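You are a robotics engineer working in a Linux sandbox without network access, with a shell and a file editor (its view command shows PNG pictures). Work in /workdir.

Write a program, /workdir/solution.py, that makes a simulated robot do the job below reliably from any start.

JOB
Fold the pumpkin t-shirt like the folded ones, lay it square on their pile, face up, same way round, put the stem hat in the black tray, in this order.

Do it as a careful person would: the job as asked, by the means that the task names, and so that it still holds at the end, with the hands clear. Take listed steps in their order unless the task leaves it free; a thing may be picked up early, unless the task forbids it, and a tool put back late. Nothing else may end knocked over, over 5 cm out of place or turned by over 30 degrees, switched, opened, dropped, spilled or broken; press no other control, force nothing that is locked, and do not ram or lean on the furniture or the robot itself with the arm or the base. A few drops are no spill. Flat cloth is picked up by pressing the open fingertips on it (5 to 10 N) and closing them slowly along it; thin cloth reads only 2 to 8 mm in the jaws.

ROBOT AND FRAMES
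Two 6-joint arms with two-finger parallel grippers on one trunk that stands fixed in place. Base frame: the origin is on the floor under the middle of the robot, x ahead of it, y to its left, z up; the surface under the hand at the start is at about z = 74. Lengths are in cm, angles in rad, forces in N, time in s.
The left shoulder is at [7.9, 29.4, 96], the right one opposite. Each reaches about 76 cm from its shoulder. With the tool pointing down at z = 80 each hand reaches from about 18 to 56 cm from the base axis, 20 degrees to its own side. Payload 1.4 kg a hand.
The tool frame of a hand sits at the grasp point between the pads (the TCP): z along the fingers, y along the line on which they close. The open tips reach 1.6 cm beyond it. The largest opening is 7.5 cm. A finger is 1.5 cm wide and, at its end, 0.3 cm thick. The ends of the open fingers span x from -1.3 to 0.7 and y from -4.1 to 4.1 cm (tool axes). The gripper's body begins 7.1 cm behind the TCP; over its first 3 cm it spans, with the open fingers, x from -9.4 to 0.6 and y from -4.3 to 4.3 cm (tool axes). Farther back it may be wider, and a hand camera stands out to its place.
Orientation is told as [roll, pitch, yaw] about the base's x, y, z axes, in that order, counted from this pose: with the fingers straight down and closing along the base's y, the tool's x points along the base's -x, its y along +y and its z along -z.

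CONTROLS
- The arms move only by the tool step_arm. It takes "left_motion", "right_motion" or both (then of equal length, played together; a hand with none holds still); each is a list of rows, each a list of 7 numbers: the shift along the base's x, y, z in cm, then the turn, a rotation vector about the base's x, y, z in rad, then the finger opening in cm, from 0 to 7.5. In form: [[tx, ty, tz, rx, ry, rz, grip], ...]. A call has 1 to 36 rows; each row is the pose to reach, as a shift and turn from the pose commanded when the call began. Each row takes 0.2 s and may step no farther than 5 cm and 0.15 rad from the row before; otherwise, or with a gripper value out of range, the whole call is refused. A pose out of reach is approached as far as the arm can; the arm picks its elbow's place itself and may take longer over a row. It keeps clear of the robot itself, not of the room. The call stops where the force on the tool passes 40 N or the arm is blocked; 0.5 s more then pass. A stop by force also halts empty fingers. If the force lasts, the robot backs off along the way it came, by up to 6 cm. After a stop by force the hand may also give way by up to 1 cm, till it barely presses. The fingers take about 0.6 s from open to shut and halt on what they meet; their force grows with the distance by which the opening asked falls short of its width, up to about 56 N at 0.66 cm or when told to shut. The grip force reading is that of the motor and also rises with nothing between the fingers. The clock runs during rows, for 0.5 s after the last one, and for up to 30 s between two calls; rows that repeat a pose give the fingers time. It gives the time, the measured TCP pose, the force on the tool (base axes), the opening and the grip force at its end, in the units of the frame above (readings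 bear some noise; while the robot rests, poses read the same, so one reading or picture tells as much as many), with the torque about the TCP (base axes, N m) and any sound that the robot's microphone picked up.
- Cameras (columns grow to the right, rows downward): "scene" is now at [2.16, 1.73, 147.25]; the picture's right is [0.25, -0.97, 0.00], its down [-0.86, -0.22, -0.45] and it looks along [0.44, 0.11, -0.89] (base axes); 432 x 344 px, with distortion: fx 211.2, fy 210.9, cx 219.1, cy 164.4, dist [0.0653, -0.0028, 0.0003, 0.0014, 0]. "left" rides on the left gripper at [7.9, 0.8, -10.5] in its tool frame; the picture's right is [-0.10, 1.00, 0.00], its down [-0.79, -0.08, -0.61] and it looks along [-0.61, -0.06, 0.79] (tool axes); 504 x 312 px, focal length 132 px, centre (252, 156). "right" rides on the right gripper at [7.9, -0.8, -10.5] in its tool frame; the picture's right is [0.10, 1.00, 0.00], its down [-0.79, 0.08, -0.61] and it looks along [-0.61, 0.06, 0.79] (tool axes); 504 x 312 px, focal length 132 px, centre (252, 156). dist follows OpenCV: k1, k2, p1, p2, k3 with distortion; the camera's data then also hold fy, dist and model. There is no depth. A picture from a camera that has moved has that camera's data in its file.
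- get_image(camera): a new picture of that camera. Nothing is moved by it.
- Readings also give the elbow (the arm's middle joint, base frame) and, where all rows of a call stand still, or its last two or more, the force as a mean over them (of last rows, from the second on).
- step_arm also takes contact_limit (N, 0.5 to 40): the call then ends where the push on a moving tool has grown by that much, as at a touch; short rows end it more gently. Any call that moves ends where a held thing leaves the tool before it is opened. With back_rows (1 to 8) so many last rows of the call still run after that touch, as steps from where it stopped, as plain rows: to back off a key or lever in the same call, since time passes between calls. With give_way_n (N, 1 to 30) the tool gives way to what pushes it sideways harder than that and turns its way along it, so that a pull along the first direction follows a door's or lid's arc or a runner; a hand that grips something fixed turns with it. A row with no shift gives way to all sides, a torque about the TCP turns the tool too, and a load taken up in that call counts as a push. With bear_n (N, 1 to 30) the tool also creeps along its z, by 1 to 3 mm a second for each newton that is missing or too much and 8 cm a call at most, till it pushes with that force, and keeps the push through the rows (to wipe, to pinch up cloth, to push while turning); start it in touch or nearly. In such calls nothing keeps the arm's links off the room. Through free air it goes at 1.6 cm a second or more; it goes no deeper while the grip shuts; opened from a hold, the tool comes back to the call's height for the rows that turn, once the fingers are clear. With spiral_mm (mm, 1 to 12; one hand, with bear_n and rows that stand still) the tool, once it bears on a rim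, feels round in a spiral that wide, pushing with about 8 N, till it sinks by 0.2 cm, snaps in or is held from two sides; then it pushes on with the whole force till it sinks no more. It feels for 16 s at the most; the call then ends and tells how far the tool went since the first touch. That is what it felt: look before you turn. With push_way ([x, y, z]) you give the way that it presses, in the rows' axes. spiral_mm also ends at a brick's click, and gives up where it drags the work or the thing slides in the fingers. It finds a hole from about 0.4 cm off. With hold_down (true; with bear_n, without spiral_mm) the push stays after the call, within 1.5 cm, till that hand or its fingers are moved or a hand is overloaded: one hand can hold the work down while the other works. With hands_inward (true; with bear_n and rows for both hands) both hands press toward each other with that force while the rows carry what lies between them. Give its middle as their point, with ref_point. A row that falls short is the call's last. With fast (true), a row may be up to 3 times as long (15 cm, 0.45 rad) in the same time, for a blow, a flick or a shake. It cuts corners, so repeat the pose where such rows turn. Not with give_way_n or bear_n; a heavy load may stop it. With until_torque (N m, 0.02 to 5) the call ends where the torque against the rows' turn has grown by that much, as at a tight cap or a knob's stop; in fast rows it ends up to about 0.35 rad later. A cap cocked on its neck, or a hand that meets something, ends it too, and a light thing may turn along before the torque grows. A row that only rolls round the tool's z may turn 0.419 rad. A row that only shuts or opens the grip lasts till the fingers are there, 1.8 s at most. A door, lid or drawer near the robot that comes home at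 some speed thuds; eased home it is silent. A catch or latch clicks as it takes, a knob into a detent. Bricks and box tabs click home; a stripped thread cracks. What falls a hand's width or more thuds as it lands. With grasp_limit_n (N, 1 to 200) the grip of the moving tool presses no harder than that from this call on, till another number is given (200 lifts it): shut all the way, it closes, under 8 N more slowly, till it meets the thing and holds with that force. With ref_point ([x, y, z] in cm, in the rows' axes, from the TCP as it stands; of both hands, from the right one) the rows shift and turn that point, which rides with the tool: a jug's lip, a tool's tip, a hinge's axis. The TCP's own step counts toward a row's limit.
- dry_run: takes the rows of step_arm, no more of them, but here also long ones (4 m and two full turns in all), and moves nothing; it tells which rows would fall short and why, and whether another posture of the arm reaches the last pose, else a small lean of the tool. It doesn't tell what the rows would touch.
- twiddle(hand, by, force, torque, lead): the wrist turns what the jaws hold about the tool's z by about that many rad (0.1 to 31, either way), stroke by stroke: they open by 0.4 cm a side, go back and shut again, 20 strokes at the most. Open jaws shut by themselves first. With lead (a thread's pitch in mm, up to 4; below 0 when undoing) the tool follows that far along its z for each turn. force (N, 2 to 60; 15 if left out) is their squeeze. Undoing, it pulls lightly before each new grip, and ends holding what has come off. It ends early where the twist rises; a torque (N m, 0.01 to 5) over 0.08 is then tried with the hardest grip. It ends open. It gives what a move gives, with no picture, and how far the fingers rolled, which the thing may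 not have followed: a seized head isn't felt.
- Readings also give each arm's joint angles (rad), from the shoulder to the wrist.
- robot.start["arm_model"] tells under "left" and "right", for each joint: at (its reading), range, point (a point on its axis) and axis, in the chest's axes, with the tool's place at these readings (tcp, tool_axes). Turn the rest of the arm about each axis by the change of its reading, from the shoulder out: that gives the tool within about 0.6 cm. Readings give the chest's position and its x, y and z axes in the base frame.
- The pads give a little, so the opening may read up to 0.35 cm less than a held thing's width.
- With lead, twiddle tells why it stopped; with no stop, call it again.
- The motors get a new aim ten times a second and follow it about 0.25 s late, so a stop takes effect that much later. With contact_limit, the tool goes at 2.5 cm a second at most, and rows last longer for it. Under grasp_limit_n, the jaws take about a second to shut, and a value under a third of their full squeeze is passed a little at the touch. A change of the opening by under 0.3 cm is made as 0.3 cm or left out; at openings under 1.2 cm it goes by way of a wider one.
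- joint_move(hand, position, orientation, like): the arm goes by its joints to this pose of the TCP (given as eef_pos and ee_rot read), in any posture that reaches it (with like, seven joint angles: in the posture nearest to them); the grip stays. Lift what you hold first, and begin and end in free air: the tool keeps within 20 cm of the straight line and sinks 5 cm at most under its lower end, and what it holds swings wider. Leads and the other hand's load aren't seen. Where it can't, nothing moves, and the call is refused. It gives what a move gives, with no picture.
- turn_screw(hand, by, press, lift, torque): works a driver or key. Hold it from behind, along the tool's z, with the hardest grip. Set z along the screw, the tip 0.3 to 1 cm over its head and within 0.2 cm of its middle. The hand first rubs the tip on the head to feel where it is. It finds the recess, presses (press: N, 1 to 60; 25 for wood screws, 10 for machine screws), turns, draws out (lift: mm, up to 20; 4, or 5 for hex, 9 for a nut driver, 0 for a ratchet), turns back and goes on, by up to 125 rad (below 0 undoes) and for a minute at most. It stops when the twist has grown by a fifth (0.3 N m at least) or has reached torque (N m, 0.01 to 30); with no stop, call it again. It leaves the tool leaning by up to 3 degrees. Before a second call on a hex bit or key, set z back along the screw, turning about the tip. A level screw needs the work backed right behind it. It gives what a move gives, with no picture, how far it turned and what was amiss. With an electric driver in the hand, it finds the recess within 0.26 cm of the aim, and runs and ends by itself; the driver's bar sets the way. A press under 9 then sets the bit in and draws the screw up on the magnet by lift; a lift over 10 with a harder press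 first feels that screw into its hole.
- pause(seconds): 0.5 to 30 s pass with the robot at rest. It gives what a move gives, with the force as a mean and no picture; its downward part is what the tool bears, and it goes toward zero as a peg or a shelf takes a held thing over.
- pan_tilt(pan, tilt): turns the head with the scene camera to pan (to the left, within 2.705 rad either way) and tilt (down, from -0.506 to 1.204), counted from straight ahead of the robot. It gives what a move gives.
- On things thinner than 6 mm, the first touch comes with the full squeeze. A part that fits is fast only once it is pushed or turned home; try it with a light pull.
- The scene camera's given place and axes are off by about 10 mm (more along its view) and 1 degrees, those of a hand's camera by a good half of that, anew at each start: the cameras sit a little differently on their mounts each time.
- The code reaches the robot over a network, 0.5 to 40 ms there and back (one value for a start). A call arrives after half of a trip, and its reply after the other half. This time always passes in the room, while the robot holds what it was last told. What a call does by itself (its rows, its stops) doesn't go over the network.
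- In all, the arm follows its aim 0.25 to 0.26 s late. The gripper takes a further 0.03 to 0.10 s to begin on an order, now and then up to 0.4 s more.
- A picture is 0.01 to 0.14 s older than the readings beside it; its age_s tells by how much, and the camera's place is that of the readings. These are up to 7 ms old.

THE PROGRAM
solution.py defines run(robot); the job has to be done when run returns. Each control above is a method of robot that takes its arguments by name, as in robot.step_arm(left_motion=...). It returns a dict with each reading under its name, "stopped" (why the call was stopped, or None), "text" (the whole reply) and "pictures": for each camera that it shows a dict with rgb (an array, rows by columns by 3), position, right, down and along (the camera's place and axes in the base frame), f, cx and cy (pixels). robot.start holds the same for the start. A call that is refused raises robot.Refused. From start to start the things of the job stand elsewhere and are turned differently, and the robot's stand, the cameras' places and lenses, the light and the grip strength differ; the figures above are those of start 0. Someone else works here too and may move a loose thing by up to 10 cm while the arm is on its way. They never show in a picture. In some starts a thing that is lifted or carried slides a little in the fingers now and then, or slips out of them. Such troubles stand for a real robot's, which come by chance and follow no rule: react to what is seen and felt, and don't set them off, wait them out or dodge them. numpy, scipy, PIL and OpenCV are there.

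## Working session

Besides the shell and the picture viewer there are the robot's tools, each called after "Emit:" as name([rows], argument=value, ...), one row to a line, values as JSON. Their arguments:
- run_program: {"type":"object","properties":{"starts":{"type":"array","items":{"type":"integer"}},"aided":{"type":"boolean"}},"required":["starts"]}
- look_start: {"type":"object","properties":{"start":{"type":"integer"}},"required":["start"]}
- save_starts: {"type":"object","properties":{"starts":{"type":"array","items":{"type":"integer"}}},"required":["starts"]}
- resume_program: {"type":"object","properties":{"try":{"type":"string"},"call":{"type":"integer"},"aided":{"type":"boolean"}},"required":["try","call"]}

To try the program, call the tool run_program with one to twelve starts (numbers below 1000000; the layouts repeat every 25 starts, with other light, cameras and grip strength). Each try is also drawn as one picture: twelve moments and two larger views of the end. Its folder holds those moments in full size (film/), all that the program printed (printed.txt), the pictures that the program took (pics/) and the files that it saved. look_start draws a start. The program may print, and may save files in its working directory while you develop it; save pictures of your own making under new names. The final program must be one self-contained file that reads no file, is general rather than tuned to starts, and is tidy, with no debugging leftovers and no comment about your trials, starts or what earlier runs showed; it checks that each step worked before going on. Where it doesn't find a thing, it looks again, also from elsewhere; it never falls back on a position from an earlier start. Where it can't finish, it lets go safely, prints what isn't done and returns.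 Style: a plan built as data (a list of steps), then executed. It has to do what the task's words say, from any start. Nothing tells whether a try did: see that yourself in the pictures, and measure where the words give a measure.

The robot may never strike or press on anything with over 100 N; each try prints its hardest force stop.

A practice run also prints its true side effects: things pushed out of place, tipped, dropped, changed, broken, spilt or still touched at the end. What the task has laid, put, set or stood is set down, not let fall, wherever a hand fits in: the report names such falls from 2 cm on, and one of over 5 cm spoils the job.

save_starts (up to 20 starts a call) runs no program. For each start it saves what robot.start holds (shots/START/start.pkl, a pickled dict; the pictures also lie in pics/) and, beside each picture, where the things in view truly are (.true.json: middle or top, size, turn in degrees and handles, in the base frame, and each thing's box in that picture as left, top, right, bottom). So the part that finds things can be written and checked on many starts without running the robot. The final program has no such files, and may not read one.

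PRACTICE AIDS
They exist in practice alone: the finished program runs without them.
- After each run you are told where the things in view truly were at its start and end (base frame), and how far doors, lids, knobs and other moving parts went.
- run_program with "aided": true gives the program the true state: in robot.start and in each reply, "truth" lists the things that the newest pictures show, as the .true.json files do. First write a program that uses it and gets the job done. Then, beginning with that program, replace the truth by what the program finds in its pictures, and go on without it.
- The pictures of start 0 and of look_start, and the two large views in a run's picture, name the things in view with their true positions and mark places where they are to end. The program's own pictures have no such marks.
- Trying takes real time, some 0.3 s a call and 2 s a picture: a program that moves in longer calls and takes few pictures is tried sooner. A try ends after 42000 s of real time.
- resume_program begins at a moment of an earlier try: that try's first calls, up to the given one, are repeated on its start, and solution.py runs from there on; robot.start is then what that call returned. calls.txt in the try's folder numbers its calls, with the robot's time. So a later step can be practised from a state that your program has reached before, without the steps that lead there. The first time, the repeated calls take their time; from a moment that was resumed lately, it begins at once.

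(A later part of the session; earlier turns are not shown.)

```bash
cd /workdir/dev; sed -n 1,400p p2.py
```

```text
# ---------------------------------------------------------------- handling cloth

SPREAD = 1.5    # how much farther apart hands side by side are than they read
STRETCH = 3.0   # how much farther apart they aim than they hold an edge
DRIFT = 0.55    # how far toward the leading hand an edge falls when they let it go


@dataclass
class Pinch:
    """Where and how a hand is to pinch up the edge of a cloth."""
    edge: np.ndarray        # a point of the edge
    inward: np.ndarray      # the way from there into the cloth
    axes: np.ndarray
    outline: np.ndarray     # to know the cloth by in the hand's pictures
    depth: float            # how far inside the edge the inner finger lands
    margin: float = 1.4     # how far outside it the outer finger lands
    thickness: float = 0.3
    rocking: float = 0.0    # degrees a cm of closing, to keep the outer finger down beside a stack
    leader: str = None      # the hand that judges the sideways place from above, if there are two
    push_back: float = None  # where layers lie stacked: how far to take back one that is in the way
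    view: float = 4.0       # how far round the edge's point the outline is matched
    floor: float = TABLE    # the table's height there, as the hand reads it
    shift: np.ndarray = field(default_factory=lambda: np.zeros(3))  # as the hand's camera finds it

    def pose(self, above, opening=None):
        middle = self.edge + self.shift + self.inward * (self.depth - self.margin) / 2
        return Pose(at_height(middle, self.floor + self.thickness + above), self.axes,
                    opening or min(self.depth + self.margin, 7.5))

    def sight(self, picture, size=None, search=3.5):
        shift, fit = match(picture, self.outline + self.shift, self.edge + self.shift,
                           (self.floor, self.floor + self.thickness), size or self.view, search)
        if fit < 0.5:
            raise Trouble("the cloth is not where it was seen")
        return shift

    def left_behind(self, picture):
        spot = self.edge + self.shift + 0.7 * self.inward
        return TopView(picture, self.floor + 0.2, spot, 0.8, 0.1).orange().mean() > 0.5


def closing(start, inward, rocking):
    """Rows that sweep the outer finger in while the inner one stays where it is."""
    count = np.ceil(start.grip / 0.8)
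    sweeps = start.grip * np.clip(np.arange(count + 4) / count, 0, 1)
    return [Pose(start.tip + inward * (sweep + 0.3 * (sweep == start.grip)) / 2,
                 leaned(start.axes, -inward, rocking * sweep), start.grip - sweep) for sweep in sweeps]


def sight_from_above(job, pinches, **window):
    shifts = {hand: pinch.sight(job.eyes.from_hand(hand), **window) for hand, pinch in pinches.items()}
    for hand, pinch in pinches.items():
        led = shifts.get(pinch.leader or hand, np.zeros(3))
        pinch.shift = pinch.shift + led + pinch.inward * ((shifts[hand] - led) @ pinch.inward)


def land_on_edges(job, pinches, force):
    """Set the open fingers down astride the edges, and again where the cameras show them off."""
    arms = job.arms
    arms.settle({hand: [pinch.pose(3, 5.5)] for hand, pinch in pinches.items()}, step=4)
    sight_from_above(job, pinches)
    arms.settle({hand: [pinch.pose(2.5), pinch.pose(1.1)] for hand, pinch in pinches.items()})
    off = list(pinches)
    for tries_left in (2, 1, 0):
        arms.press(off, force)
        for hand in off:
            pinch = pinches[hand]
            pinch.floor = arms.pose(hand).finger_tips()[:, 2].min()
            pinch.shift = pinch.shift + pinch.sight(job.eyes.from_hand(hand))
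        aims = arms.apart({hand: pinch.pose(0).tip + arms.lag(hand) for hand, pinch in pinches.items()})
        misses = {}
        for hand, aim in aims.items():
            short, aside = Frame(arms.aim[hand].tip, heading(pinches[hand].inward)).local(aim)
            if not (-0.6 < short < 0.35 and abs(aside) < 0.4 * len(pinches) + 0.3):
                misses[hand] = (aim - arms.aim[hand].tip) * LEVEL
        if not (misses and tries_left):
            return
        clear = {hand: (SAG - arms.lag(hand)[2] + 1.5) * UP for hand in misses}
        arms.nudge({hand: [clear[hand], clear[hand] + miss, clear[hand] + miss - 0.7 * UP]
                    for hand, miss in misses.items()})
        off = list(misses)


def missed_layers(job, pinches):
    """Raise the pinched edges for a look under them. Gives the hands that left the lowest layer lying."""
    raised = {hand: 1.7 * UP + 1.5 * pinch.inward for hand, pinch in pinches.items()}
    job.arms.nudge({hand: [shift] * 2 for hand, shift in raised.items()})
    missed = [hand for hand, pinch in pinches.items() if pinch.left_behind(job.eyes.from_hand(hand))]
    job.arms.nudge({hand: [(hand in missed) * pinch.push_back * pinch.inward - raised[hand]]
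                    for hand, pinch in pinches.items()})
    return missed


def pinch_up(job, pinches, force):
    """Pinch up edges of the cloth. Gives the pose in which each hand shut."""
    arms, shut = job.arms, {}
    for hand, pinch in pinches.items():
        pinch.floor = table_reading(hand, pinch.edge)
    arms.come({hand: pinch.pose(8, 5.5) for hand, pinch in pinches.items()})
    sight_from_above(job, pinches, size=7, search=5.5)
    for _ in range(4):
        land_on_edges(job, pinches, force)
        arms.bear({hand: closing(arms.aim[hand], pinch.inward, pinch.rocking)
                   for hand, pinch in pinches.items()}, force)
        shut.update({hand: arms.pose(hand) for hand in pinches})
        arms.lift({hand: UP + 0.3 * pinch.inward for hand, pinch in pinches.items()})
        stacked = {hand: pinch for hand, pinch in pinches.items()
                   if arms.holds(hand) and pinch.push_back is not None}
        missed = missed_layers(job, stacked) if stacked else []
        pinches = {hand: pinch for hand, pinch in pinches.items() if hand in missed or not arms.holds(hand)}
        if not pinches:
            return shut
        arms.move({hand: [Pose(grip=5.5)] * 3 for hand in pinches})
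        for hand, pinch in pinches.items():
            pinch.depth += 0.2
            pinch.axes = leaned(pinch.axes, -pinch.inward, 3 if hand in missed else -2)
    raise Trouble("the fingers do not get hold of the cloth")


def release(arms, hands, onward, way):
    """Open a little along a way of (on, up, opening, lean back), so that the edge falls flat."""
    paths = {}
    for hand in hands:
        tip, axes, _ = arms.aim[hand]
        path = [Pose(tip + on * onward + up * UP, leaned(axes, -onward, back), grip)
                for on, up, grip, back in way]
        paths[hand] = path + [Pose(path[-1].tip - 4 * path[-1].axes[:, 2])]
    arms.move(paths, step=1.5)


def dropping(stroke):
    """A release that lets the edge fall while the fingers move on."""
    return [(0.3, 0, 1.5, 0), (0.8, 0, 2.5, 0), (stroke, 0.5, 2.5, 0), (stroke, 2, 2.5, 0)]


def wiping(stroke):
    """A release that strokes the gathered cloth out flat."""
    return [(0.4, 0, 1.7, 0), (1.1, -0.2, 3.2, 1), (1.7, -0.3, 4.2, 3), (2.9, -0.6, 4.2, 8),
            (stroke + 0.9, -0.6, 4.2, 18), (stroke + 1.4, 2, 4.2, 18)]


def check_hold(arms, hands):
    if not all(arms.holds(hand) for hand in hands):
        raise Trouble("the cloth slipped out of the fingers")


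def swing(arms, hand, end, axes, height, bow=np.zeros((5, 3))):
    """Carry a pinched edge over in an arc, bowed sideways by the given offsets."""
    start, way = arms.pose(hand), []
    for share in np.linspace(0, 1, 15)[1:]:
        tip = (start.tip + (end - start.tip) * (1 - np.cos(np.pi * share)) / 2
               + UP * (height * np.sin(np.pi * share) + arms.lag(hand)[2])
               + [np.interp(share, (0, 0.3, 0.55, 0.8, 1), offsets) for offsets in bow.T])
        way.append(Pose(tip, blend(arms.aim[hand].axes, axes, min(1, 2 * share))))
    arms.move({hand: way + way[-1:]}, step=2.6, turn=0.13)
    check_hold(arms, [hand])


class Pair:
    """Both hands side by side, each at its own distance from the axis of a frame on the table.

    The arms read a place differently, so each has its own copy of the frame. The arm nearer to its
    shoulder is the stiffer and truer one: it leads sideways, and the other keeps a held edge taut.
    """

    def __init__(self, job, frames, aside, gap, thickness=0.0):
        self.arms, self.eyes = job.arms, job.eyes
        self.frames, self.aside, self.gap = frames, aside, gap
        self.thickness = thickness      # of the thinner of the two holds, as the jaws shut on it

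    @property
    def leader(self):
        return nearer_hand(self.frames["left"].origin)

    @property
    def frame(self):
        return self.frames[self.leader]

    def shift(self, by):
        self.frames = {hand: frame.shifted(by) for hand, frame in self.frames.items()}

    def carry(self, way, step=2.5):
        """Go along a way of (u, height, pitch)."""
        paths, across = {hand: [] for hand in SIDES}, self.frame.v
        for u, z, pitch in way:
            tips = {hand: frame.at(u, self.aside[hand], z) + self.arms.lag(hand)
                    for hand, frame in self.frames.items()}
            for hand, side in SIDES.items():
                tip = tips[hand] + (table_reading(hand, tips[hand]) - TABLE) * UP
                if hand != self.leader:
                    tip = tip + across * ((tips[self.leader] - tip) @ across + side * self.gap)
                paths[hand].append(Pose(tip, paired(hand, tip, self.frame.deg, pitch)))
        self.arms.move(paths, step=step, turn=0.13)

    def sight(self, outline, corner, thickness, **window):
        """Move the frames to where the hand cameras find an outline, each by the corner on its side."""
        shifts = {}
        for hand, side in SIDES.items():
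            frame = self.frames[hand]
            spot = frame.at(corner[0], side * corner[1])
            floor = table_reading(hand, spot)
            shift, fit = match(self.eyes.from_hand(hand), frame.polygon(outline), spot,
                               (floor, floor + thickness), **window)
            if fit > 0.5:
                shifts[hand] = shift
        for hand in SIDES:
            shift = shifts.get(hand, next(iter(shifts.values()), np.zeros(3)))
            self.frames[hand] = self.frames[hand].shifted(shift)

    def centre(self):
        """Where the two hands find the cloth at different places sideways, go halfway between them."""
        off = {hand: frame.local(self.arms.pose(hand).tip)[1] - self.aside[hand]
               for hand, frame in self.frames.items()}
        excess = np.mean(list(off.values())) - off[self.leader] + SIDES[self.leader] * DRIFT
        self.shift(-np.clip(excess, -1.5, 1.5) * self.frame.v)

    def let_fall(self, way, sense=1):
        """Release the edge along the frame's heading, or against it, and take the hands apart."""
        release(self.arms, SIDES, sense * self.frame.u, way)
        self.arms.nudge({hand: [6 * side * self.frame.v + 3 * UP - 3 * self.frame.u]
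                         for hand, side in SIDES.items()})


def take_edge(job, frame, outline, spot, force, tilt, **settings):
    """Pinch up an edge that runs across a frame, at a spot (u, v) and at its mirror image."""
    leader = nearer_hand(frame.origin)
    edges = {hand: frame.at(spot[0], side * spot[1]) for hand, side in SIDES.items()}
    pinches = {hand: Pinch(edge, frame.u, paired(hand, edge, frame.deg, -tilt), frame.polygon(outline),
                           leader=leader, **settings) for hand, edge in edges.items()}
    for hand, side in SIDES.items():
        if hand != leader:
            pinches[hand].shift = -side * SPREAD * frame.v
    shut = pinch_up(job, pinches, force)
    frames = {hand: frame.shifted(pinch.shift) for hand, pinch in pinches.items()}
    aside = {hand: frames[hand].local(shut[hand].tip)[1] for hand in SIDES}
    return Pair(job, frames, aside, distance(shut["left"].tip, shut["right"].tip) + STRETCH,
                min(pose.grip for pose in shut.values()))


def drag(arms, starts, ways, force, catch_ups=0):
    """Press the open fingers on the cloth and take it along ways of (shift, tool axes)."""
    arms.come({hand: start.raised(6) for hand, start in starts.items()})
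    arms.settle({hand: [start.raised(1.4)] for hand, start in starts.items()})
    arms.press(list(starts), force)
    goals = {hand: arms.pose(hand).tip + way[-1][0] for hand, way in ways.items()}
    pressing = {"step": 0.8, "turn": 0.13, "bear_n": force, "push_way": [0, 0, -1]}
    arms.move({hand: [Pose(arms.aim[hand].tip + shift, axes) for shift, axes in way + way[-1:]]
               for hand, way in ways.items()}, **pressing)
    for _ in range(catch_ups):
        behind = {hand: [(goal - arms.pose(hand).tip) * LEVEL] * 2 for hand, goal in goals.items()}
        if np.linalg.norm(list(behind.values()), axis=-1).max() > 0.4:
            arms.nudge(behind, **pressing)
    arms.lift(dict.fromkeys(starts, 3 * UP))
    arms.nudge({hand: [UP - 4 * arms.aim[hand].axes[:, 2]] for hand in starts})


def slide(arms, frames, height, shift, by, force):
    """Shift and turn folded cloth with a hand on either side, ahead of its middle so as to pull it."""
    starts, ways, aside = {}, {}, PAIR_GAP / 2 + 0.3
    for hand, side in SIDES.items():
        frame = frames[hand]
        first, last = Frame(frame.origin, frame.deg - by / 2), Frame(frame.origin + shift, frame.deg + by / 2)
        ahead = np.clip(1.5 * shift @ frame.u, -2.5, 2.5)
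        tip, end = first.at(ahead, side * aside, height), last.at(ahead, side * (aside + 0.2), height)
        starts[hand] = Pose(tip, paired(hand, tip, first.deg), 2)
        ways[hand] = [(end - tip, paired(hand, end, last.deg))]
    drag(arms, starts, ways, force, catch_ups=3)


def crosswise(hand, tip, yaw):
    """Tool axes that close across a heading, leaning back to reach, or forward to clear the plate."""
    forward = (PLATE_EDGE + 10.5 - tip[0]) * 4.5
    if forward > 0:
        return leaned(upright(yaw), direction(yaw), min(forward, 33))
    return least_lean(hand, tip, yaw, -direction(yaw))


# ---------------------------------------------------------------- the steps

HALF_WIDTH = 9.0                            # of the folded shirt
SLEEVE_GRIP = (29.6, 22.5)                  # where on its edge a sleeve is pinched
SLEEVE_DEPTH, SLEEVE_TILT = 2.3, 3          # how deep that pinch is, and how far the hand leans outward
SLEEVE_ARC = 6.6                            # how high the sleeve is swung
SLEEVE_BOW = (0, -3, -2, 2, 1.5)            # toward the hem first, so that its corner goes over too
SLEEVE_DROP = {1: 2.8, -1: 3.8}             # how high it is let go, by side
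SLEEVE_TRAVEL = {("left", 1): (-1.0, 19.8),     # along and across the shirt, by hand and side
                 ("left", -1): (-0.4, 20.3),
                 ("right", -1): (-1.5, 19.8)}
EASY_REACH = {"left": 53.5, "right": 62.5}  # to the right sleeve's tip, and to where that tip is to go
HEM_CLEAR = 25.3                            # the least x at which hands side by side can work
HEM_APEX = (20.5, 19.5)                     # x and height to which the hem is lifted
HEM_SHORT, HEM_DROP = 5.7, 2.4              # how far short of the nape and how high it is let go
TURN = 190                                  # of the hand, for a half turn of the packet under it
SHOULDER_GRIP = (0.3, 5.8)                  # where the packet's open end is pinched
GRIP_DEPTHS = (7.2, 7.9, 8.5)               # of that pinch, attempt by attempt
ALL_LAYERS = 0.58                           # the least that shoulders and hem together read in the jaws
LAY_START, LAY_ASIDE = -12.3, -0.9          # where the hanging packet is lowered, from the pile's middle
LAY_DROP = 6.5                              # how high its open end is let go
FACE_PLACE = (-0.5, 0.6)                    # of the print, beyond the pile's, when their edges match best


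class Job:
    """The robot, and what its scene camera has shown so far."""

    def __init__(self, robot):
        self.arms = Arms(robot)
        self.eyes = Eyes(robot, self.arms)
        self.attempts = 0           # at the present step
        self.bias = np.zeros(3)     # from where the scene camera sees a thing to where the hands find it
        self.shirt = None           # frame of the shirt, at the middle of its hem
        self.cloth = None           # the patch that it covers
        self.scale = 1.0            # from widths in the scene camera's pictures to true ones
        self.turned = False
        self.pile = None            # the patch of the pile
        self.pile_frames = None     # where each hand finds the pile
        self.pair = None            # the hands, while they hold the folded shirt
        self.gathered = None        # how much of its length they have gathered up
        self.laid = None            # frame of the shirt on the pile
        self.tray = self.hat = None

    def see_shirt(self):
        """Find the shirt again, whichever of its sides are folded in by now."""
        def finder(picture):
            patch = nearest(cloth_patches(picture, 0.5), self.shirt.at(20, 0))
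            if patch is None or patch.area < 450:
                return None
            frame, share = max((fit_outline(picture, patch, shirt_outline(folded), self.shirt)
                                for folded in ((), (1,), (1, -1))), key=lambda fit: fit[1])
            return (frame, patch) if share > 0.4 else None

        self.shirt, self.cloth = self.eyes.find("shirt", finder)

    def hem_width(self):
        """The shirt's width near its hem, which shows past an arm that holds a sleeve."""
        patch = nearest(cloth_patches(self.eyes.picture("scene"), 0.5), self.shirt.at(12, 0))
        return self.scale * width_near_hem(self.shirt, patch) if patch else 0

    def see_packet(self):
        def finder(picture):
            patches = [patch for patch in cloth_patches(picture, 1.3)
                       if distance(patch.centre, self.pile.centre) > 12]
            patch = nearest(patches, self.cloth.centre)
            return patch and patch.boxed(20)

        self.cloth = self.eyes.find("shirt", finder)

    def outermost(self, side, first=-5, last=45):
        """The point (u, v) of the shirt's edge that lies farthest to one side, in a stretch of u."""
        u, v = self.shirt.local(self.cloth.outline)
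        index = np.argmax(np.where((first < u) & (u < last), side * v, -99))
        return u[index], v[index]


def survey(job):
    job.shirt, job.cloth = job.eyes.find("shirt", find_spread_shirt)
    job.scale = 2 * HEM_CORNER[1] / width_near_hem(job.shirt, job.cloth)
    job.pile = job.eyes.find("pile", lambda picture: find_pile(picture, job.cloth.centre))


def calibrate(job):
    """Over the bright shirt the dark finger tips show where each hand's camera sits."""
    spots = {hand: job.shirt.at(11, 9 * side, 7) for hand, side in SIDES.items()}
    job.arms.come({hand: Pose(tip, least_lean(hand, tip, 0), 5.5) for hand, tip in spots.items()})
    for hand in SIDES:
        error = mount_error(job.eyes.picture(hand), job.arms.pose(hand))
        if error is not None:
            job.eyes.mount[hand] = error


def side_is_in(job, side):
    job.see_shirt()
    return side * job.outermost(side, first=14)[1] < HALF_WIDTH + 4.5


def overreach(job):
    """By how much the fold of the right side lies beyond each hand's easy reach."""
    (u, v), shirt = SLEEVE_GRIP, job.shirt.shifted(job.bias)
    spots = {"left": shirt.at(u, -v), "right": shirt.at(u, 0)}
    return {hand: reach(hand, spot) - EASY_REACH[hand] for hand, spot in spots.items()}


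def pull(job, spot, by):
    """Press on the shirt at a spot (u, v) and draw it along its length."""
    shirt = job.shirt.shifted(job.bias)
    tip, shift = shirt.at(*spot, 0.6), by * shirt.u
    axes = crosswise("left", tip + shift, shirt.deg)
    drag(job.arms, {"left": Pose(tip, axes, 4.5)}, {"left": [(shift, axes)]}, 6)
    job.shirt = job.shirt.shifted(shift)
    job.see_shirt()


def draw_nearer(job):
    room = job.eyes.find("mat", partial(room_before_hem, shirt=job.shirt))
    if min(overreach(job).values()) > 0.5 and room > 1.2:
        pull(job, (5, -1), -room - 0.4)


def fold_side(job, side):
```

```bash
cd /workdir/dev; sed -n 400,740p p2.py; cat debug.py; cat mk.sh
```

```text
def fold_side(job, side):
    """Take the sleeve by its tip over to the middle; the whole side follows it."""
    if side * job.outermost(side)[1] < SLEEVE_TIP[1] - 3:
        return tuck(job, side, job.outermost(side, first=14))
    (u, v), shirt = SLEEVE_GRIP, job.shirt.shifted(job.bias)
    edge, hand = shirt.at(u, side * v), "left" if side > 0 else min(SIDES, key=overreach(job).get)
    axes = crosswise(hand, edge, shirt.deg)
    pinch = Pinch(edge, -side * shirt.v, leaned(axes, side * shirt.v, SLEEVE_TILT),
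                  shirt.polygon(shirt_outline()), SLEEVE_DEPTH)
    shut = pinch_up(job, {hand: pinch}, 5)[hand]
    if side > 0:
        job.bias = job.bias + pinch.shift
    onward, across = SLEEVE_TRAVEL[hand, side]
    end = shut.tip + onward * shirt.u + across * pinch.inward
    end[2] = table_reading(hand, end) + SLEEVE_DROP[side]
    farthest = end + max(SLEEVE_BOW) * shirt.u
    if not reaches(hand, farthest, axes):
        axes = least_lean(hand, farthest, shirt.deg, spare=2.5)
    swing(job.arms, hand, end, axes, SLEEVE_ARC, np.outer(SLEEVE_BOW, shirt.u))
    for most in (2.6, 1.5, 1):
        excess = job.hem_width() - HALF_WIDTH - (HEM_CORNER[1] if side > 0 else HALF_WIDTH)
        if excess < 0.4:
            break
        job.arms.nudge({hand: [min(excess, most) * (0.6 * shirt.u + 0.8 * pinch.inward)] * 2}, step=0.8)
    release(job.arms, [hand], pinch.inward, dropping(SLEEVE_DEPTH + 1.2))


def hem_is_clear(job):
    return (job.shirt.origin + job.bias)[0] > HEM_CLEAR - 1.2


def pull_out(job):
    pull(job, (35.3, 0), HEM_CLEAR + 0.5 - (job.shirt.origin + job.bias)[0])


def stray_corners(job):
    """The hem's corners that stand out beyond the straight line of their side's fold."""
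    strays = []
    for side in (1, -1):
        line = np.polyfit(*np.array([job.outermost(side, u - 1, u + 1) for u in range(17, 35, 2)]).T, 1)
        u, v = job.outermost(side, last=12)
        if side * (v - np.polyval(line, u)) > 2.2 or side * v > HALF_WIDTH + 3:
            strays.append((side, (u, v)))
    return strays


def tuck(job, side, point):
    """Turn in a point that sticks out on one side."""
    shirt, (u, v) = job.shirt.shifted(job.bias), point
    edge, across = shirt.at(max(u, 1.5), v), -side * shirt.v
    hand = nearer_hand(shirt.at(u, v / 2))
    pinch = Pinch(edge, across, crosswise(hand, edge, shirt.deg), job.cloth.outline + job.bias, 2.3)
    shut = pinch_up(job, {hand: pinch}, 5)[hand]
    if u < 12:
        end, height = shirt.at(1.5, side * 5.3) + pinch.shift, 5
    else:
        excess = side * v - HALF_WIDTH
        end, height = shut.tip + (2 * excess - 4.5) * across, 0.6 * excess
    end[2] = table_reading(hand, end) + 2
    swing(job.arms, hand, end, crosswise(hand, end, shirt.deg), height)
    release(job.arms, [hand], across, dropping(2))


def tuck_corner(job):
    tuck(job, *stray_corners(job)[0])
    job.see_shirt()


def fold_across(job):
    """Lift the hem till the shirt slides within reach, then lay it just short of the collar."""
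    shirt = job.shirt.shifted(job.bias)
    left, right = (job.outermost(side, last=3)[1] for side in (1, -1))
    hem, half = shirt.shifted(shirt.v * (left + right) / 2), (left - right) / 2 + 0.2
    pair = take_edge(job, hem, [(0, half), (20, half), (20, -half), (0, -half)], (0, half - 2.4), 6,
                     tilt=9, depth=2.4, thickness=0.7, push_back=0, view=6)
    job.bias = job.bias + pair.frame.origin - hem.origin
    pair.shift(shirt.origin - hem.origin)
    back = HEM_APEX[0] - pair.frame.origin[0]
    pair.carry([(2.5, 6, 0), (1.5, 11, -5), (back, HEM_APEX[1], -10)])
    check_hold(job.arms, SIDES)
    pair.shift(pair.frame.u * (back + 44.5 - HEM_APEX[1] - NAPE[0]))
    end = NAPE[0] - HEM_SHORT
    for stop, search in (((end - 10, 13, -5), 5.0), ((end - 3.5, 5.2, 0), 3.0)):
        pair.carry([stop])
        pair.sight(shirt_outline((1, -1)), (38.5, 7.5), 0.6, size=search + 1, search=search)
    pair.centre()
    pair.carry([(end - 1.5, HEM_DROP + 0.8, 0)] + [(end, HEM_DROP, 0)] * 2, 2)
    pair.let_fall(dropping(2))


def is_packet(job):
    job.see_packet()
    return job.cloth.length < 26


def is_turned(job):
    """The end with the sloping shoulders, which is the less filled one, faces the robot."""
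    u, _ = job.cloth.frame.local(job.cloth.points)
    return job.turned and np.sum(u < u.min() + 2) < 1.2 * np.sum(u > u.max() - 2)


def turn_packet(job):
    """Press on the packet's middle and turn it on the table; it stays a little behind the hand."""
    packet = job.cloth.frame.shifted(job.bias)
    by = -TURN - packet.deg
    yaw = heading(packet.origin - SHOULDER["left"]) - by / 2
    shift = vec(41, job.pile.centre[1] + job.bias[1] + 31.5, TABLE) - packet.origin
    way = [(shift * share, upright(yaw + by * share)) for share in (0.25, 0.5, 0.75, 1)]
    drag(job.arms, {"left": Pose(packet.at(0, 0, 2), upright(yaw), 7.4)}, {"left": way}, 10)
    job.turned = True
    job.arms.move({"left": [Pose(job.arms.aim["left"].tip + 3 * UP, upright(yaw + by / 2))]})
    job.see_packet()


def is_straight(job):
    return abs(job.cloth.frame.deg) < 10 + 4 * job.attempts


def straighten_packet(job):
    frame = Frame(job.cloth.frame.origin + job.bias, 0)
    slide(job.arms, dict.fromkeys(SIDES, frame), 2, np.zeros(3), -1.1 * job.cloth.frame.deg, 5)
    job.see_packet()


def measure_pile(job):
    """Find the pile's far corners with the hands where they will end up laying the shirt."""
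    job.pile = job.eyes.find("pile", lambda picture: find_pile(picture, job.pile.centre))
    frame = job.pile.frame.shifted(job.bias + job.pile.frame.u)
    pair = Pair(job, dict.fromkeys(SIDES, frame), {hand: 6.5 * side for hand, side in SIDES.items()}, 12)
    spots = {hand: frame.at(2, 8 * side, 12) for hand, side in SIDES.items()}
    job.arms.come({hand: Pose(tip, paired(hand, tip, frame.deg), 4) for hand, tip in spots.items()})
    for _ in range(2):
        pair.carry([(4.5, LAY_DROP + 0.7, 8)], 4)
        pair.sight(PILE_OUTLINE, (8.5, 7.5), PILE_HEIGHT - 0.5)
    job.pile_frames = pair.frames
    job.arms.rise(SIDES, 88)


def take_packet(job):
    """Gather the shoulders, which stick out from under the hem, into one grip with the hem."""
    packet, length = job.cloth.frame.shifted(job.bias), job.cloth.length
    outline = [(NECK_POINT[0] - u, v) for u, v in shirt_outline((1, -1))]
    job.gathered = depth = GRIP_DEPTHS[job.attempts] + np.clip(0.5 * (length - 21), -0.3, 0.4)
    margin = min(0.3, 7.5 - depth)
    job.pair = take_edge(job, packet.shifted(-packet.u * (length / 2 + 0.5)), outline, SHOULDER_GRIP, 6,
                         tilt=24 - 2.5 * (depth + margin), rocking=2.5, depth=depth, margin=margin,
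                         push_back=1.5)
    if job.pair.thickness < ALL_LAYERS and not job.attempts:
        job.pair.let_fall(wiping(depth - 1), sense=-1)
        raise Trouble("the hem is not in the grip")
    job.pair.carry([(depth + 1, 5, 0)])
    check_hold(job.arms, SIDES)


def lay_on_pile(job):
    """Let the packet hang from its open end, and lay it over away from the robot."""
    pair = job.pair
    lifting = [(2.5, 11, 0), (4, 16, 0), (5, 20, -5), (5, 22, -5)]
    pair.carry([(job.gathered + on, up, pitch) for on, up, pitch in lifting])
    start = max(LAY_START, PLATE_EDGE + 2.3 - job.pile_frames["right"].origin[0])
    aside, run = LAY_ASIDE - 0.3 * (start - LAY_START), job.cloth.length - job.gathered + 1.1
    pair.frames = {hand: frame.shifted(aside * frame.v) for hand, frame in job.pile_frames.items()}
    pair.carry([(start + 5, 22, -5), (start, 21, -3)])
    check_hold(job.arms, SIDES)
    for curve in ([(0, 0.7, 3), (0.15, 0.62, 3), (0.45, 0.48, 3), (0.77, 0.22, 5)],
                  [(0.95, 0.05, 8), (1, 0, 8), (1, 0, 8)]):
        pair.carry([(start + on * run, LAY_DROP + up * run, pitch) for on, up, pitch in curve], 2)
    pair.let_fall(wiping(job.gathered + 0.4))


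def is_square(job):
    """The shirt's print lies over the place where that of the pile showed."""
    def finder(picture):
        stack = nearest(cloth_patches(picture, LAID_HEIGHT), job.pile.centre)
        if stack and stack.shows_face:
            frame, likeness = match_face(job.pile, stack)
            return (frame, stack.boxed(0)) if likeness > 0.7 else None

    face, stack = job.eyes.find("shirt's face", finder)
    if stack.fill < 0.92 and stack.width > 22:
        raise Trouble("a part of the shirt hangs off the pile")
    job.laid = face.shifted(face.origin - face.at(*FACE_PLACE))
    pile, slack = job.pile.frame, 1 + 0.3 * job.attempts
    return distance(job.laid.origin, pile.origin) < 1.2 * slack and abs(job.laid.deg - pile.deg) < 6.5 * slack


def square_up(job):
    """Slide the shirt into place. The right hand keeps off the pile's edge, where it would drag the pile."""
    pile = job.pile.frame
    shift, by = pile.origin - job.laid.origin, pile.deg - job.laid.deg
    inward = (max(shift @ pile.v, 0) / 2 + 0.3) * pile.v
    frames = {hand: frame.shifted(inward - shift) for hand, frame in job.pile_frames.items()}
    slide(job.arms, frames, LAID_HEIGHT, 1.05 * shift, 0.85 * by, 4)


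def stem_grip(job, hand, place, leans=range(20, 50, 2)):
    """The tool's axes and lean for holding the hat at a place, with its camera clear of the pile."""
    straight = heading(place - SHOULDER[hand])
    for swerve in sorted(range(-60, 61, 10), key=abs):
        for lean in leans:
            axes = leaned(upright(straight + swerve), -direction(straight + swerve), lean)
            tip = on_stem(place, axes).tip
            camera = tip + axes @ CAMERA_CORNER
            beside = np.abs(job.pile_frames[hand].local(camera)).max() > HALF_WIDTH + 6
            if reaches(hand, tip, axes) and (beside or camera[2] > place[2] + LAID_HEIGHT + 1.3):
                return axes, lean
    return None, None


def on_stem(place, axes, grip=None, onward=0.0):
    beyond, height = STEM_GRIP
    return Pose(place + (beyond + onward) * unit(axes[:, 2] * LEVEL) + height * UP, axes, grip)


def hover_over_hat(job, hand):
    """Close in on the hat by the hand's camera, following it if it has been moved."""
    hat = job.hat + job.bias
    axes, lean = stem_grip(job, hand, hat)
    job.arms.come({hand: on_stem(hat, axes, 7).raised(12)})
    for height in (12, 4.5, 4.5, 4.5, 4.5):
        job.arms.settle({hand: [on_stem(hat, axes).raised(height)] * 2})
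        seen = find_hat(job.eyes.from_hand(hand), hat, close=True)
        if seen is None:
            raise Trouble("the hat is not where it was seen")
        moved, hat = distance(seen, hat), seen
        if height < 12 and moved < 0.8:
            break
        if moved > 2.5:
            axes, lean = stem_grip(job, hand, hat)
            if axes is None:
                raise Trouble(f"the hat is out of the {hand} hand's reach")
    return hat, axes, lean


def take_hat(job, hand, hat, axes):
    """Take the hat by its stem. Gives how much higher than planned the fingers hold it."""
    arms = job.arms
    arms.settle({hand: [on_stem(hat, axes, 5.5).raised(1.5)]})
    for onward in (0, 0.6, -0.6):
        grip = on_stem(hat, axes, 5.5, onward)
        arms.arrive(hand, grip)
        arms.move({hand: [Pose(grip=0)]}, grasp_limit_n=15)
        higher = arms.pose(hand).tip[2] - grip.tip[2]
        arms.nudge({hand: [HAT_CARRY * UP]}, step=1.5)
        if arms.holds(hand, 0.5):
            return higher
        arms.move({hand: [Pose(grip=5.5)] * 3})
    raise Trouble("the fingers missed the hat")


def move_hat(job):
    """Set the hat in the tray or, with the left hand, down where the right one reaches it."""
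    arms = job.arms
    hand = next((hand for hand in ("right", "left") if stem_grip(job, hand, job.hat + job.bias)[1]), None)
    if hand is None:
        raise Trouble("the hat is out of reach")
    hat, axes, lean = hover_over_hat(job, hand)
    place, floor = (job.tray.origin + job.bias, TRAY_FLOOR) if hand == "right" else (HANDOVER, 0)
    place = at_height(place, hat[2] + table_reading(hand, place) - table_reading(hand, hat))
    end_axes, _ = stem_grip(job, hand, place, [lean])
    if end_axes is None:
        raise Trouble("the tray is out of reach")
    down = floor + take_hat(job, hand, hat, axes)
    for within in (12, 3):
        arms.settle({hand: [on_stem(place, end_axes).raised(down + HAT_CARRY)]}, step=2, turn=0.1)
        tray = hand == "right" and find_tray(job.eyes.from_hand(hand), place, within)
        if tray:
            place = at_height(tray.origin, place[2])
    if not arms.holds(hand, 0.5):
        raise Trouble("the hat slipped out of the fingers")
    arms.settle({hand: [on_stem(place, end_axes).raised(down + 2)]}, step=2)
    arms.settle({hand: [on_stem(place, end_axes).raised(down - 0.2)] * 2}, step=0.7)
    arms.move({hand: [Pose(grip=5)] * 3}, grasp_limit_n=200)
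    arms.nudge({hand: [4 * UP, 13 * UP]})


def hat_is_in_tray(job):
    job.tray = job.eyes.find("tray", find_tray)
    job.hat = job.eyes.find("hat", lambda picture: find_hat(picture, job.tray.origin))
    return np.abs(job.tray.local(job.hat)).max() < 2.8


# ---------------------------------------------------------------- the plan

Step = namedtuple("Step", "name act done tries", defaults=(None, 2))

PLAN = [
    Step("find the shirt and the pile", survey),
    Step("check the hand cameras", calibrate),
    Step("fold the left side in", partial(fold_side, side=1), partial(side_is_in, side=1), 3),
    Step("draw the right sleeve within easy reach", draw_nearer),
    Step("fold the right side in", partial(fold_side, side=-1), partial(side_is_in, side=-1), 3),
    Step("pull the hem clear of the robot", pull_out, hem_is_clear, 3),
    Step("turn the hem corners in", tuck_corner, lambda job: not stray_corners(job), 3),
    Step("fold the hem up to the collar", fold_across, is_packet),
    Step("turn the folded shirt round", turn_packet, is_turned),
    Step("set it straight", straighten_packet, is_straight, 3),
    Step("measure the pile", measure_pile),
    Step("take the folded shirt by its open end", take_packet, tries=len(GRIP_DEPTHS)),
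    Step("lay it on the pile", lay_on_pile, tries=1),
    Step("set it square on the pile", square_up, is_square, 3),
    Step("put the hat in the tray", move_hat, hat_is_in_tray, 6),
]


def let_go(arms):
    """Set down whatever the hands hold, open them and raise them."""
    holding = [hand for hand in SIDES if arms.holds(hand)]
    if holding:
        arms.move({hand: [Pose(at_height(arms.aim[hand].tip, TABLE + 2))] for hand in holding},
                  contact_limit=10)
        arms.move({hand: [Pose(grip=5)] * 3 for hand in holding}, grasp_limit_n=200)
    arms.rise(SIDES, 88)


def carry_out(job, step):
    """Act till the step's check finds it done; a step without one checks itself as it goes."""
    for attempts in range(step.tries + 1):
        job.attempts = attempts
        try:
            if step.done and step.done(job):
                return True
            if attempts < step.tries:
                step.act(job)
                if not step.done:
                    return True
        except (Trouble, job.arms.robot.Refused) as trouble:
            print(f"Trouble in '{step.name}': {trouble}")
            with suppress(Trouble, job.arms.robot.Refused):
                let_go(job.arms)
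    return False


def run(robot):
    job = Job(robot)
    for index, step in enumerate(PLAN):
        if not carry_out(job, step):
            print("Not done:", "; ".join(step.name for step in PLAN[index:]))
            break
    with suppress(Trouble, robot.Refused):
        job.arms.park()


# ================= development only =================
import os, re, pickle, glob
_m = re.search(r'(\d+)_start(\d+)', os.getcwd())
RUN, START = (int(_m[1]), int(_m[2])) if _m else (0, int(os.environ.get('START', 0)))
_LOG = open('log.txt', 'w')
np.set_printoptions(precision=2, suppress=True, linewidth=200)
def log(*a): print(*a, file=_LOG, flush=True)
class D: step = 0; calls = 0; count = {}; resume = None; stop = 99; tag = ''; truth = []
def _caller():
    import sys
    f = sys._getframe(2); names = []
    while f:
        if f.f_code.co_name not in ('move', 'play', 'bear', 'call', 'settle', 'nudge', '<dictcomp>', '<listcomp>', '<genexpr>', 'picture', 'from_hand'): names.append(f.f_code.co_name)
        f = f.f_back
    return names[0]
class Proxy:
    def __init__(s, robot): s._r = robot; s.start = robot.start; s.Refused = robot.Refused; s.last = robot.start
    def __getattr__(s, name):
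        def call(**kw):
            D.calls += 1
            r = getattr(s._r, name)(**kw)
            if name == 'step_arm':
                s.last = r; out = f"{D.calls} [{r['time_s']:.0f}] {_caller()}"
                for h in SIDES:
                    if h + '_motion' in kw:
                        R = Rotation.from_euler('xyz', r[h + '_ee_rot']).as_matrix() @ POINTING_DOWN
                        out += f" {h[0]}{np.round(r[h + '_eef_pos'] + R @ TIP, 1)}{np.degrees(r[h + '_ee_rot']).round().astype(int)} F{np.round(r[h + '_force']).astype(int)} o{r[h + '_opening']}/{r[h + '_finger_force']:.0f}"
                log(re.sub(r'\[ +', '[', re.sub(' +', ' ', out)), ('STOP ' + str(r['stopped'])[:100]) if r['stopped'] else '')
                for line in r['text'].split('\n'):
                    if not re.match(r'(time_s|left_|right_|chest|head|stopped|stops so|(left|right) joints allow)', line): log('  !!', line[:160])
            if name == 'get_image':
                cam = kw['camera']; key = f"{D.step}{cam[0]}"; D.count[key] = D.count.get(key, -1) + 1
                data = (r['pictures'][cam], {k: v for k, v in r.items() if k != 'pictures'}, {k: v for k, v in s.last.items() if k != 'pictures'})
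                for n in [f"{key}{D.count[key]}"] + [f"S{D.step}"] * (cam == 'scene'): pickle.dump(data, open(f'p_{n}.pkl', 'wb'))
                D.truth = r.get('truth') or []
                T = [t for t in D.truth if t['name'] == ('stem hat' if D.step == len(PLAN) - 1 else 'pumpkin t-shirt')]
                log(f"{D.calls} pic {key}{D.count[key]}", *(([T[0]['own_corners'], T[0]['neck'], T[0]['top_z']] if 'neck' in T[0] else [T[0]['centre'], T[0]['tilt']]) if T else []))
            return r
        return call
def _logged(name, show):
    f = globals()[name]
    def g(*a, **k):
        r = f(*a, **k); log('  >', name, show(r, a)); return r
    globals()[name] = g
_logged('match', lambda r, a: f"{r[0][:2]} q{r[1]:.2f} at {(a[2] + r[0])[:2]}")
_logged('mount_error', lambda r, a: r); _logged('find_hat', lambda r, a: r); _logged('take_edge', lambda r, a: np.array([r.gap, *r.aside.values()])); _logged('find_tray', lambda r, a: r and r.origin[:2])
def _plain(v):
    if isinstance(v, (Frame, Patch)): return ('@', type(v).__name__, _plain(vars(v)))
    if isinstance(v, Pose): return ('@', 'Pose', v._asdict())
    return {k: _plain(x) for k, x in v.items()} if isinstance(v, dict) else v
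def _rich(v):
    if isinstance(v, tuple) and v and isinstance(v[0], str) and v[0] == '@':
        if v[1] == 'Pose': return Pose(**v[2])
        o = object.__new__(globals()[v[1]]); vars(o).update(_rich(v[2])); return o
    return {k: _rich(x) for k, x in v.items()} if isinstance(v, dict) else v
def peek(job, *cams):
    for c in cams: job.eyes.picture(c)
_carry_out = carry_out
def carry_out(job, step):
    D.step = PLAN.index(step)
    if D.step > D.stop: return True
    if D.resume:
        if D.step < D.resume[1]: return True
        st = _rich(pickle.load(open(f'/workdir/runs/{D.resume[0]:03d}_start{START}/state{D.resume[-1]}.pkl', 'rb'))); D.resume = None
        job.arms.aim = st.pop('aim'); job.eyes.mount = st.pop('mount'); job.eyes.gains = st.pop('gains'); job.eyes.head = st.pop('head'); D.calls = st.pop('calls'); vars(job).update(st)
    st = {k: v for k, v in vars(job).items() if k not in ('arms', 'eyes', 'pair')}
    pickle.dump(_plain(dict(st, aim=job.arms.aim, mount=job.eyes.mount, gains=job.eyes.gains, head=job.eyes.head, calls=D.calls)), open(f'state{D.step}.pkl', 'wb'))
    log(f"== {D.step} {step.name} (call {D.calls}) bias {job.bias[:2]}")
    ok = _carry_out(job, step)
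    if D.step == 13: log('  > square:', ok); ok = True
    c = job.cloth
    if c is not None: log('  > after:', ok, 'shirt', job.shirt.origin[:2], round(job.shirt.deg, 1), *(('box', c.frame.origin[:2], c.frame.deg, np.array([c.length, c.width, c.fill])) if c.frame else ('out', np.array(job.outermost(1)), np.array(job.outermost(-1)))))
    return ok
_print = print
def print(*a, **k):
    if 'file' not in k: log('  PRINT', *a)
    _print(*a, **k)
_run = run
def run(robot):
    _run(Proxy(robot))
    if D.stop < 99: robot.pan_tilt(pan=2.6, tilt=-.4)
_release = release
def release(arms, hands, *a):
    for h in list(hands)[:1]: arms.robot.get_image(camera=h)
    _release(arms, hands, *a)
    for h in list(hands)[:1]: arms.robot.get_image(camera=h)
_check_hold = check_hold
def check_hold(arms, hands):
    for h in hands if len(hands) > 1 else (): arms.robot.get_image(camera=h)
    _check_hold(arms, hands)
_logged('missed_layers', lambda r, a: r)
_logged('match_face', lambda r, a: f"shift {np.array(a[0].frame.local(r[0].origin))} turn {r[0].deg - a[0].frame.deg} q{r[1]:.2f}")
_hem_width = Job.hem_width
def hem_width(self):
    w = _hem_width(self); log(f'  > hem_width {w:.2f}'); return w
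Job.hem_width = hem_width
_logged('overreach', lambda r, a: np.array(list(r.values()))); _logged('room_before_hem', lambda r, a: r)
#!/bin/bash
cd /workdir/dev
if [ "$1" = final ]; then cat p1.py p2.py > ../solution.py; else cat p1.py p2.py debug.py var.py > ../solution.py; fi
python3 -c "import ast;ast.parse(open('/workdir/solution.py').read())"; wc -l ../solution.py
```

```bash
cd /workdir/dev; ls ../runs | sed 's/_start.*//' | sort | uniq -c | tail -12; ls ../runs/034_start37 | tr '\n' ' '; cat grid.py; cat fin.py; cat a25.py; cat a12.py; cat t.py | head -40; df -h /workdir | tail -1
```

```text
      1 025
      1 026
     12 027
     12 028
     12 029
     12 030
     12 031
     12 032
     12 033
     12 034
     12 035
     12 036
calls.txt film.png log.txt p_0s0.pkl p_0s1.pkl p_10l0.pkl p_10l1.pkl p_10r0.pkl p_10r1.pkl p_10s0.pkl p_11l0.pkl p_11l1.pkl p_11l10.pkl p_11l2.pkl p_11l3.pkl p_11l4.pkl p_11l5.pkl p_11l6.pkl p_11l7.pkl p_11l8.pkl p_11l9.pkl p_11r0.pkl p_11r1.pkl p_11r2.pkl p_11r3.pkl p_11r4.pkl p_11r5.pkl p_11r6.pkl p_11r7.pkl p_11r8.pkl p_12l0.pkl p_12l1.pkl p_12l2.pkl p_12r0.pkl p_13s0.pkl p_13s1.pkl p_14r0.pkl p_14r1.pkl p_14r2.pkl p_14r3.pkl p_14s0.pkl p_14s1.pkl p_14s2.pkl p_14s3.pkl p_1l0.pkl p_1r0.pkl p_2l0.pkl p_2l1.pkl p_2l2.pkl p_2l3.pkl p_2l4.pkl p_2l5.pkl p_2s0.pkl p_2s1.pkl p_2s2.pkl p_2s3.pkl p_2s4.pkl p_3s0.pkl p_3s1.pkl p_4l0.pkl p_4l1.pkl p_4l2.pkl p_4l3.pkl p_4l4.pkl p_4l5.pkl p_4s0.pkl p_4s1.pkl p_4s2.pkl p_5s0.pkl p_7l0.pkl p_7l1.pkl p_7l2.pkl p_7l3.pkl p_7l4.pkl p_7l5.pkl p_7l6.pkl p_7l7.pkl p_7l8.pkl p_7r0.pkl p_7r1.pkl p_7r2.pkl p_7r3.pkl p_7r4.pkl p_7r5.pkl p_7r6.pkl p_7s0.pkl p_7s1.pkl p_8s0.pkl p_9s0.pkl p_S0.pkl p_S10.pkl p_S13.pkl p_S14.pkl p_S2.pkl p_S3.pkl p_S4.pkl p_S5.pkl p_S7.pkl p_S8.pkl p_S9.pkl printed.txt solution.py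 state0.pkl state1.pkl state10.pkl state11.pkl state12.pkl state13.pkl state14.pkl state2.pkl state3.pkl state4.pkl state5.pkl state6.pkl state7.pkl state8.pkl state9.pkl # grid.py cols run name starts... : cropped top views round the shirt
from view import *
ims=[]
for spec in sys.argv[2:]:
  run,names,starts=spec.split('/')
  for s in starts.split(','):
    for name in names.split(','):
        try: p,r,_=load(f'{run}_{s}',name)
        except Exception as e: continue
        T=[t for t in r.get('truth',[]) if t['name']=='pumpkin t-shirt']; c=T[0]['centre'] if T else [40,10]
        hx=23 if name in 'ABCDP' else 16
        x=(int(c[0]-hx),int(c[0]+hx)); y=(int(c[1]-16),int(c[1]+16)); k=7.5
        im=top(p,z=max(74.3,c[2]+.5),s=k,x=x,y=y,grid=False)
        for t in T:
            for q in t['own_corners']+[t['neck']]: cv2.circle(im,(int((y[1]-q[1])*k),int((x[1]-q[0])*k)),2,(255,0,0),-1)
        im=cv2.convertScaleAbs(im,alpha=1.2); cv2.putText(im,f'{s}/{name}',(2,12),0,.45,(0,255,255),1); ims.append(im)
cv2.imwrite('/workdir/v/o.png',tile(ims,int(sys.argv[1])))
# fin.py cols run/starts [name]: laid shirt from the scene camera, drawn at its own height, with the pile's true outline
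from view import *
ims=[]; name=sys.argv[3] if len(sys.argv)>3 else 'S13'
for spec in sys.argv[2].split('+'):
  run,starts=spec.split('/')
  if '-' in starts: a,b=starts.split('-'); starts=','.join(map(str,range(int(a),int(b)+1)))
  for s in starts.split(','):
    try: p,r,_=load(f'{run}_{s}',name)
    except Exception: continue
    P=[t for t in r['truth'] if t['name'].startswith('folded')][0]; T=[t for t in r['truth'] if t['name']=='pumpkin t-shirt'][0]; c=P['centre']; k=float(os.environ.get('K',9))
    x=(int(c[0]-15),int(c[0]+15)); y=(int(c[1]-14),int(c[1]+14)); im=cv2.convertScaleAbs(top(p,z=79.8,s=k,x=x,y=y,grid=False),alpha=1.2)
    a=np.radians(P['yaw']+90); u=np.array([np.cos(a),np.sin(a)]); v=np.array([-u[1],u[0]]); px=lambda q:(int((y[1]-q[1])*k),int((x[1]-q[0])*k))
    cv2.polylines(im,[np.array([px(c[:2]+i*9.95*u+j*9*v) for i,j in((1,1),(1,-1),(-1,-1),(-1,1))])],True,(255,255,255),1)
    for q in T['corners']: cv2.circle(im,px(q),3,(0,255,0),-1)
    for q in T['own_corners']+[T['neck']]: cv2.circle(im,px(q),2,(255,0,0),-1)
    cv2.putText(im,f"{s} top{T['top_z']} o{T['lies_open']}",(2,12),0,.45,(0,255,255),1); ims.append(im)
cv2.imwrite('/workdir/v/o.png',tile(ims,int(sys.argv[1])))
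# a25.py RUN..: can both hands' sightings predict the hem's sideways offset?
from view import *
import re
def tr(run,s,n):
    r=load(f'{run}_{s}',n)[1]; return [t for t in r['truth'] if t['name']=='pumpkin t-shirt'][0]
A=[]
num=lambda t:np.array(re.findall(r'-?[\d.]+',t),float)
for run in sys.argv[1:]:
  o=0 if int(run)>30 else -1
  for d in sorted(glob.glob(f'/workdir/runs/{int(run):03d}_start*')):
    s=d.split('start')[-1]; txt=open(d+'/log.txt').read()
    sec=txt.split(f'== {7+o} ')[1].split('\n== ')[0]; names=re.findall(r'pic (\w+) \[',sec)
    if len(re.findall('take_edge',sec))!=1: continue
    T0=tr(run,s,names[0]); n0=np.array(T0['neck'])[:2]
    C=np.array(T0['corners'])[:,:2]; C=C[np.argsort(C[:,0])]; mid0=C[:2].mean(0); u=n0-mid0; u/=np.linalg.norm(u); v=np.array([-u[1],u[0]])
    rel=lambda T:(np.array(T['own_corners'])[:2,:2]-np.array(T['neck'])[:2])@v
    r0=rel(T0); L=[n for n in names if 'l' in n]; seq=[(rel(tr(run,s,n))-r0).mean() for n in L[-3:]]
    deg=float(re.search(r'after: \w+ shirt \[.*?\] ([-\d.]+)',sec)[1]); V=np.array([-np.sin(np.radians(deg)),np.cos(np.radians(deg))])
    gap,aL,aR=num(re.findall(r'take_edge \[(.*)\]',sec)[0]); at=[num(x) for x in re.findall(r' at \[(.*)\]',sec)[-2:]]
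    car=re.findall(r'carry l\[(.*?)\].* r\[(.*?)\]',sec); e=[]
    for l,r in car[-2:]: e+=[7.5+(num(l)[:2]-at[0])@V-aL,-7.5+(num(r)[:2]-at[1])@V-aR]
    hw=abs((C[0]-C[1])@v); sw=abs((C[2]-C[3])@v); smid=(C[2:].mean(0)-n0)@v
    print(run,s,f'y{n0[1]:3.0f} at sight eL {e[0]:5.1f} eR {e[1]:5.1f} true {seq[0]:5.1f} | end eL {e[2]:5.1f} eR {e[3]:5.1f} true {seq[1]:5.1f} after {seq[2]:5.1f} | hem w {hw:.1f} sh w {sw:.1f} shoulders mid {smid:.1f}')
    A.append([*e,*seq,hw,sw,smid,n0[1],aL,aR])
A=np.array(A); np.save('/tmp/a25.npy',A); print(A.mean(0).round(2),A.std(0).round(2))
for name,X,y in (('sight',A[:,:2],A[:,4]-A[:,9]),('end',A[:,2:4],A[:,5]-A[:,9]),('after',A[:,2:4],A[:,6]-A[:,9]),('after, nape',A[:,2:4],A[:,6]),('after+w',A[:,[2,3,7,8,11,12]],A[:,6]-A[:,9])):
    X=np.c_[X,np.ones(len(X))]; c=np.linalg.lstsq(X,y,rcond=None)[0]; print(name,c.round(2),'mean',y.mean().round(2),'sd',y.std().round(2),'->',(y-X@c).std().round(2))
# a12.py RUN [name]: laid shirt in the pile's frame (pile: u +-9.95, v +-9, nape 8.7)
from view import *
run=sys.argv[1]; names=sys.argv[2:] or ['13s0','S13']
for d in sorted(glob.glob(f'/workdir/runs/{int(run):03d}_start*')):
    s=d.split('start')[-1]; prev=None
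    for name in names:
        try: p,r,_=load(f'{run}_{s}',name)
        except Exception: continue
        P=[t for t in r['truth'] if t['name'].startswith('folded')]; T=[t for t in r['truth'] if t['name']=='pumpkin t-shirt'][0]
        if not P: continue
        P=max(P,key=lambda t:t['centre'][2]); c=np.array(P['centre']); a=np.radians(P['yaw']+90); R=np.array([[np.cos(a),np.sin(a)],[-np.sin(a),np.cos(a)]])
        f=lambda q:(np.array(q)[...,:2]-c[:2])@R.T
        C=f(T['corners']); C=np.array([C[np.argmax(C@w)] for w in ((-1,1),(-1,-1),(1,1),(1,-1))])
        g=lambda q:'%5.1f,%5.1f'%tuple(q)
        out=f"NL{g(C[0])} NR{g(C[1])} FL{g(C[2])} FR{g(C[3])} nape{g(f(T['neck']))} z{T['neck'][2]-78.1:4.1f} hem{g(f(T['own_corners'][0]))}|{g(f(T['own_corners'][1]))} mid{g(f(T['centre']))} h{T['top_z']-78.1:.1f} o{T['lies_open']}"
        if out!=prev: print(s if prev is None else '  +',out)
        prev=out
exec(open('p1.py').read())
from view import load
import time
np.set_printoptions(precision=1,suppress=True,linewidth=200)
def bal(p,g): return {**p,'rgb':(p['rgb']*g).astype('f4')}
for s in range(50,62):
    p,r,_=load(f'20_{s}','0s0'); g=white_balance(p); out=f"{s}"
    for n in ('0s0','S3','S9','S10'):
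        try: p,r,_=load(f'20_{s}',n)
        except: continue
        t0=time.time(); t=find_tray(bal(p,g)); c=find_tray.contrast; dt=time.time()-t0
        q=bal(p,g)
        if t:
            hull=cv2.convexHull(np.stack(project(q,t.polygon([(-7,-7),(7,-7),(7,7),(-7,7)])+UP),1).astype('i4')); cv2.fillConvexPoly(q['rgb'],hull,(120,150,120))
        find_tray(q)
        out+=f" |{t and t.origin[:2]} {c:.2f} 2nd {find_tray.contrast:.2f}"
    print(out,round(dt,2))
/dev/vda        252G  7.6G   74G  10% /
```

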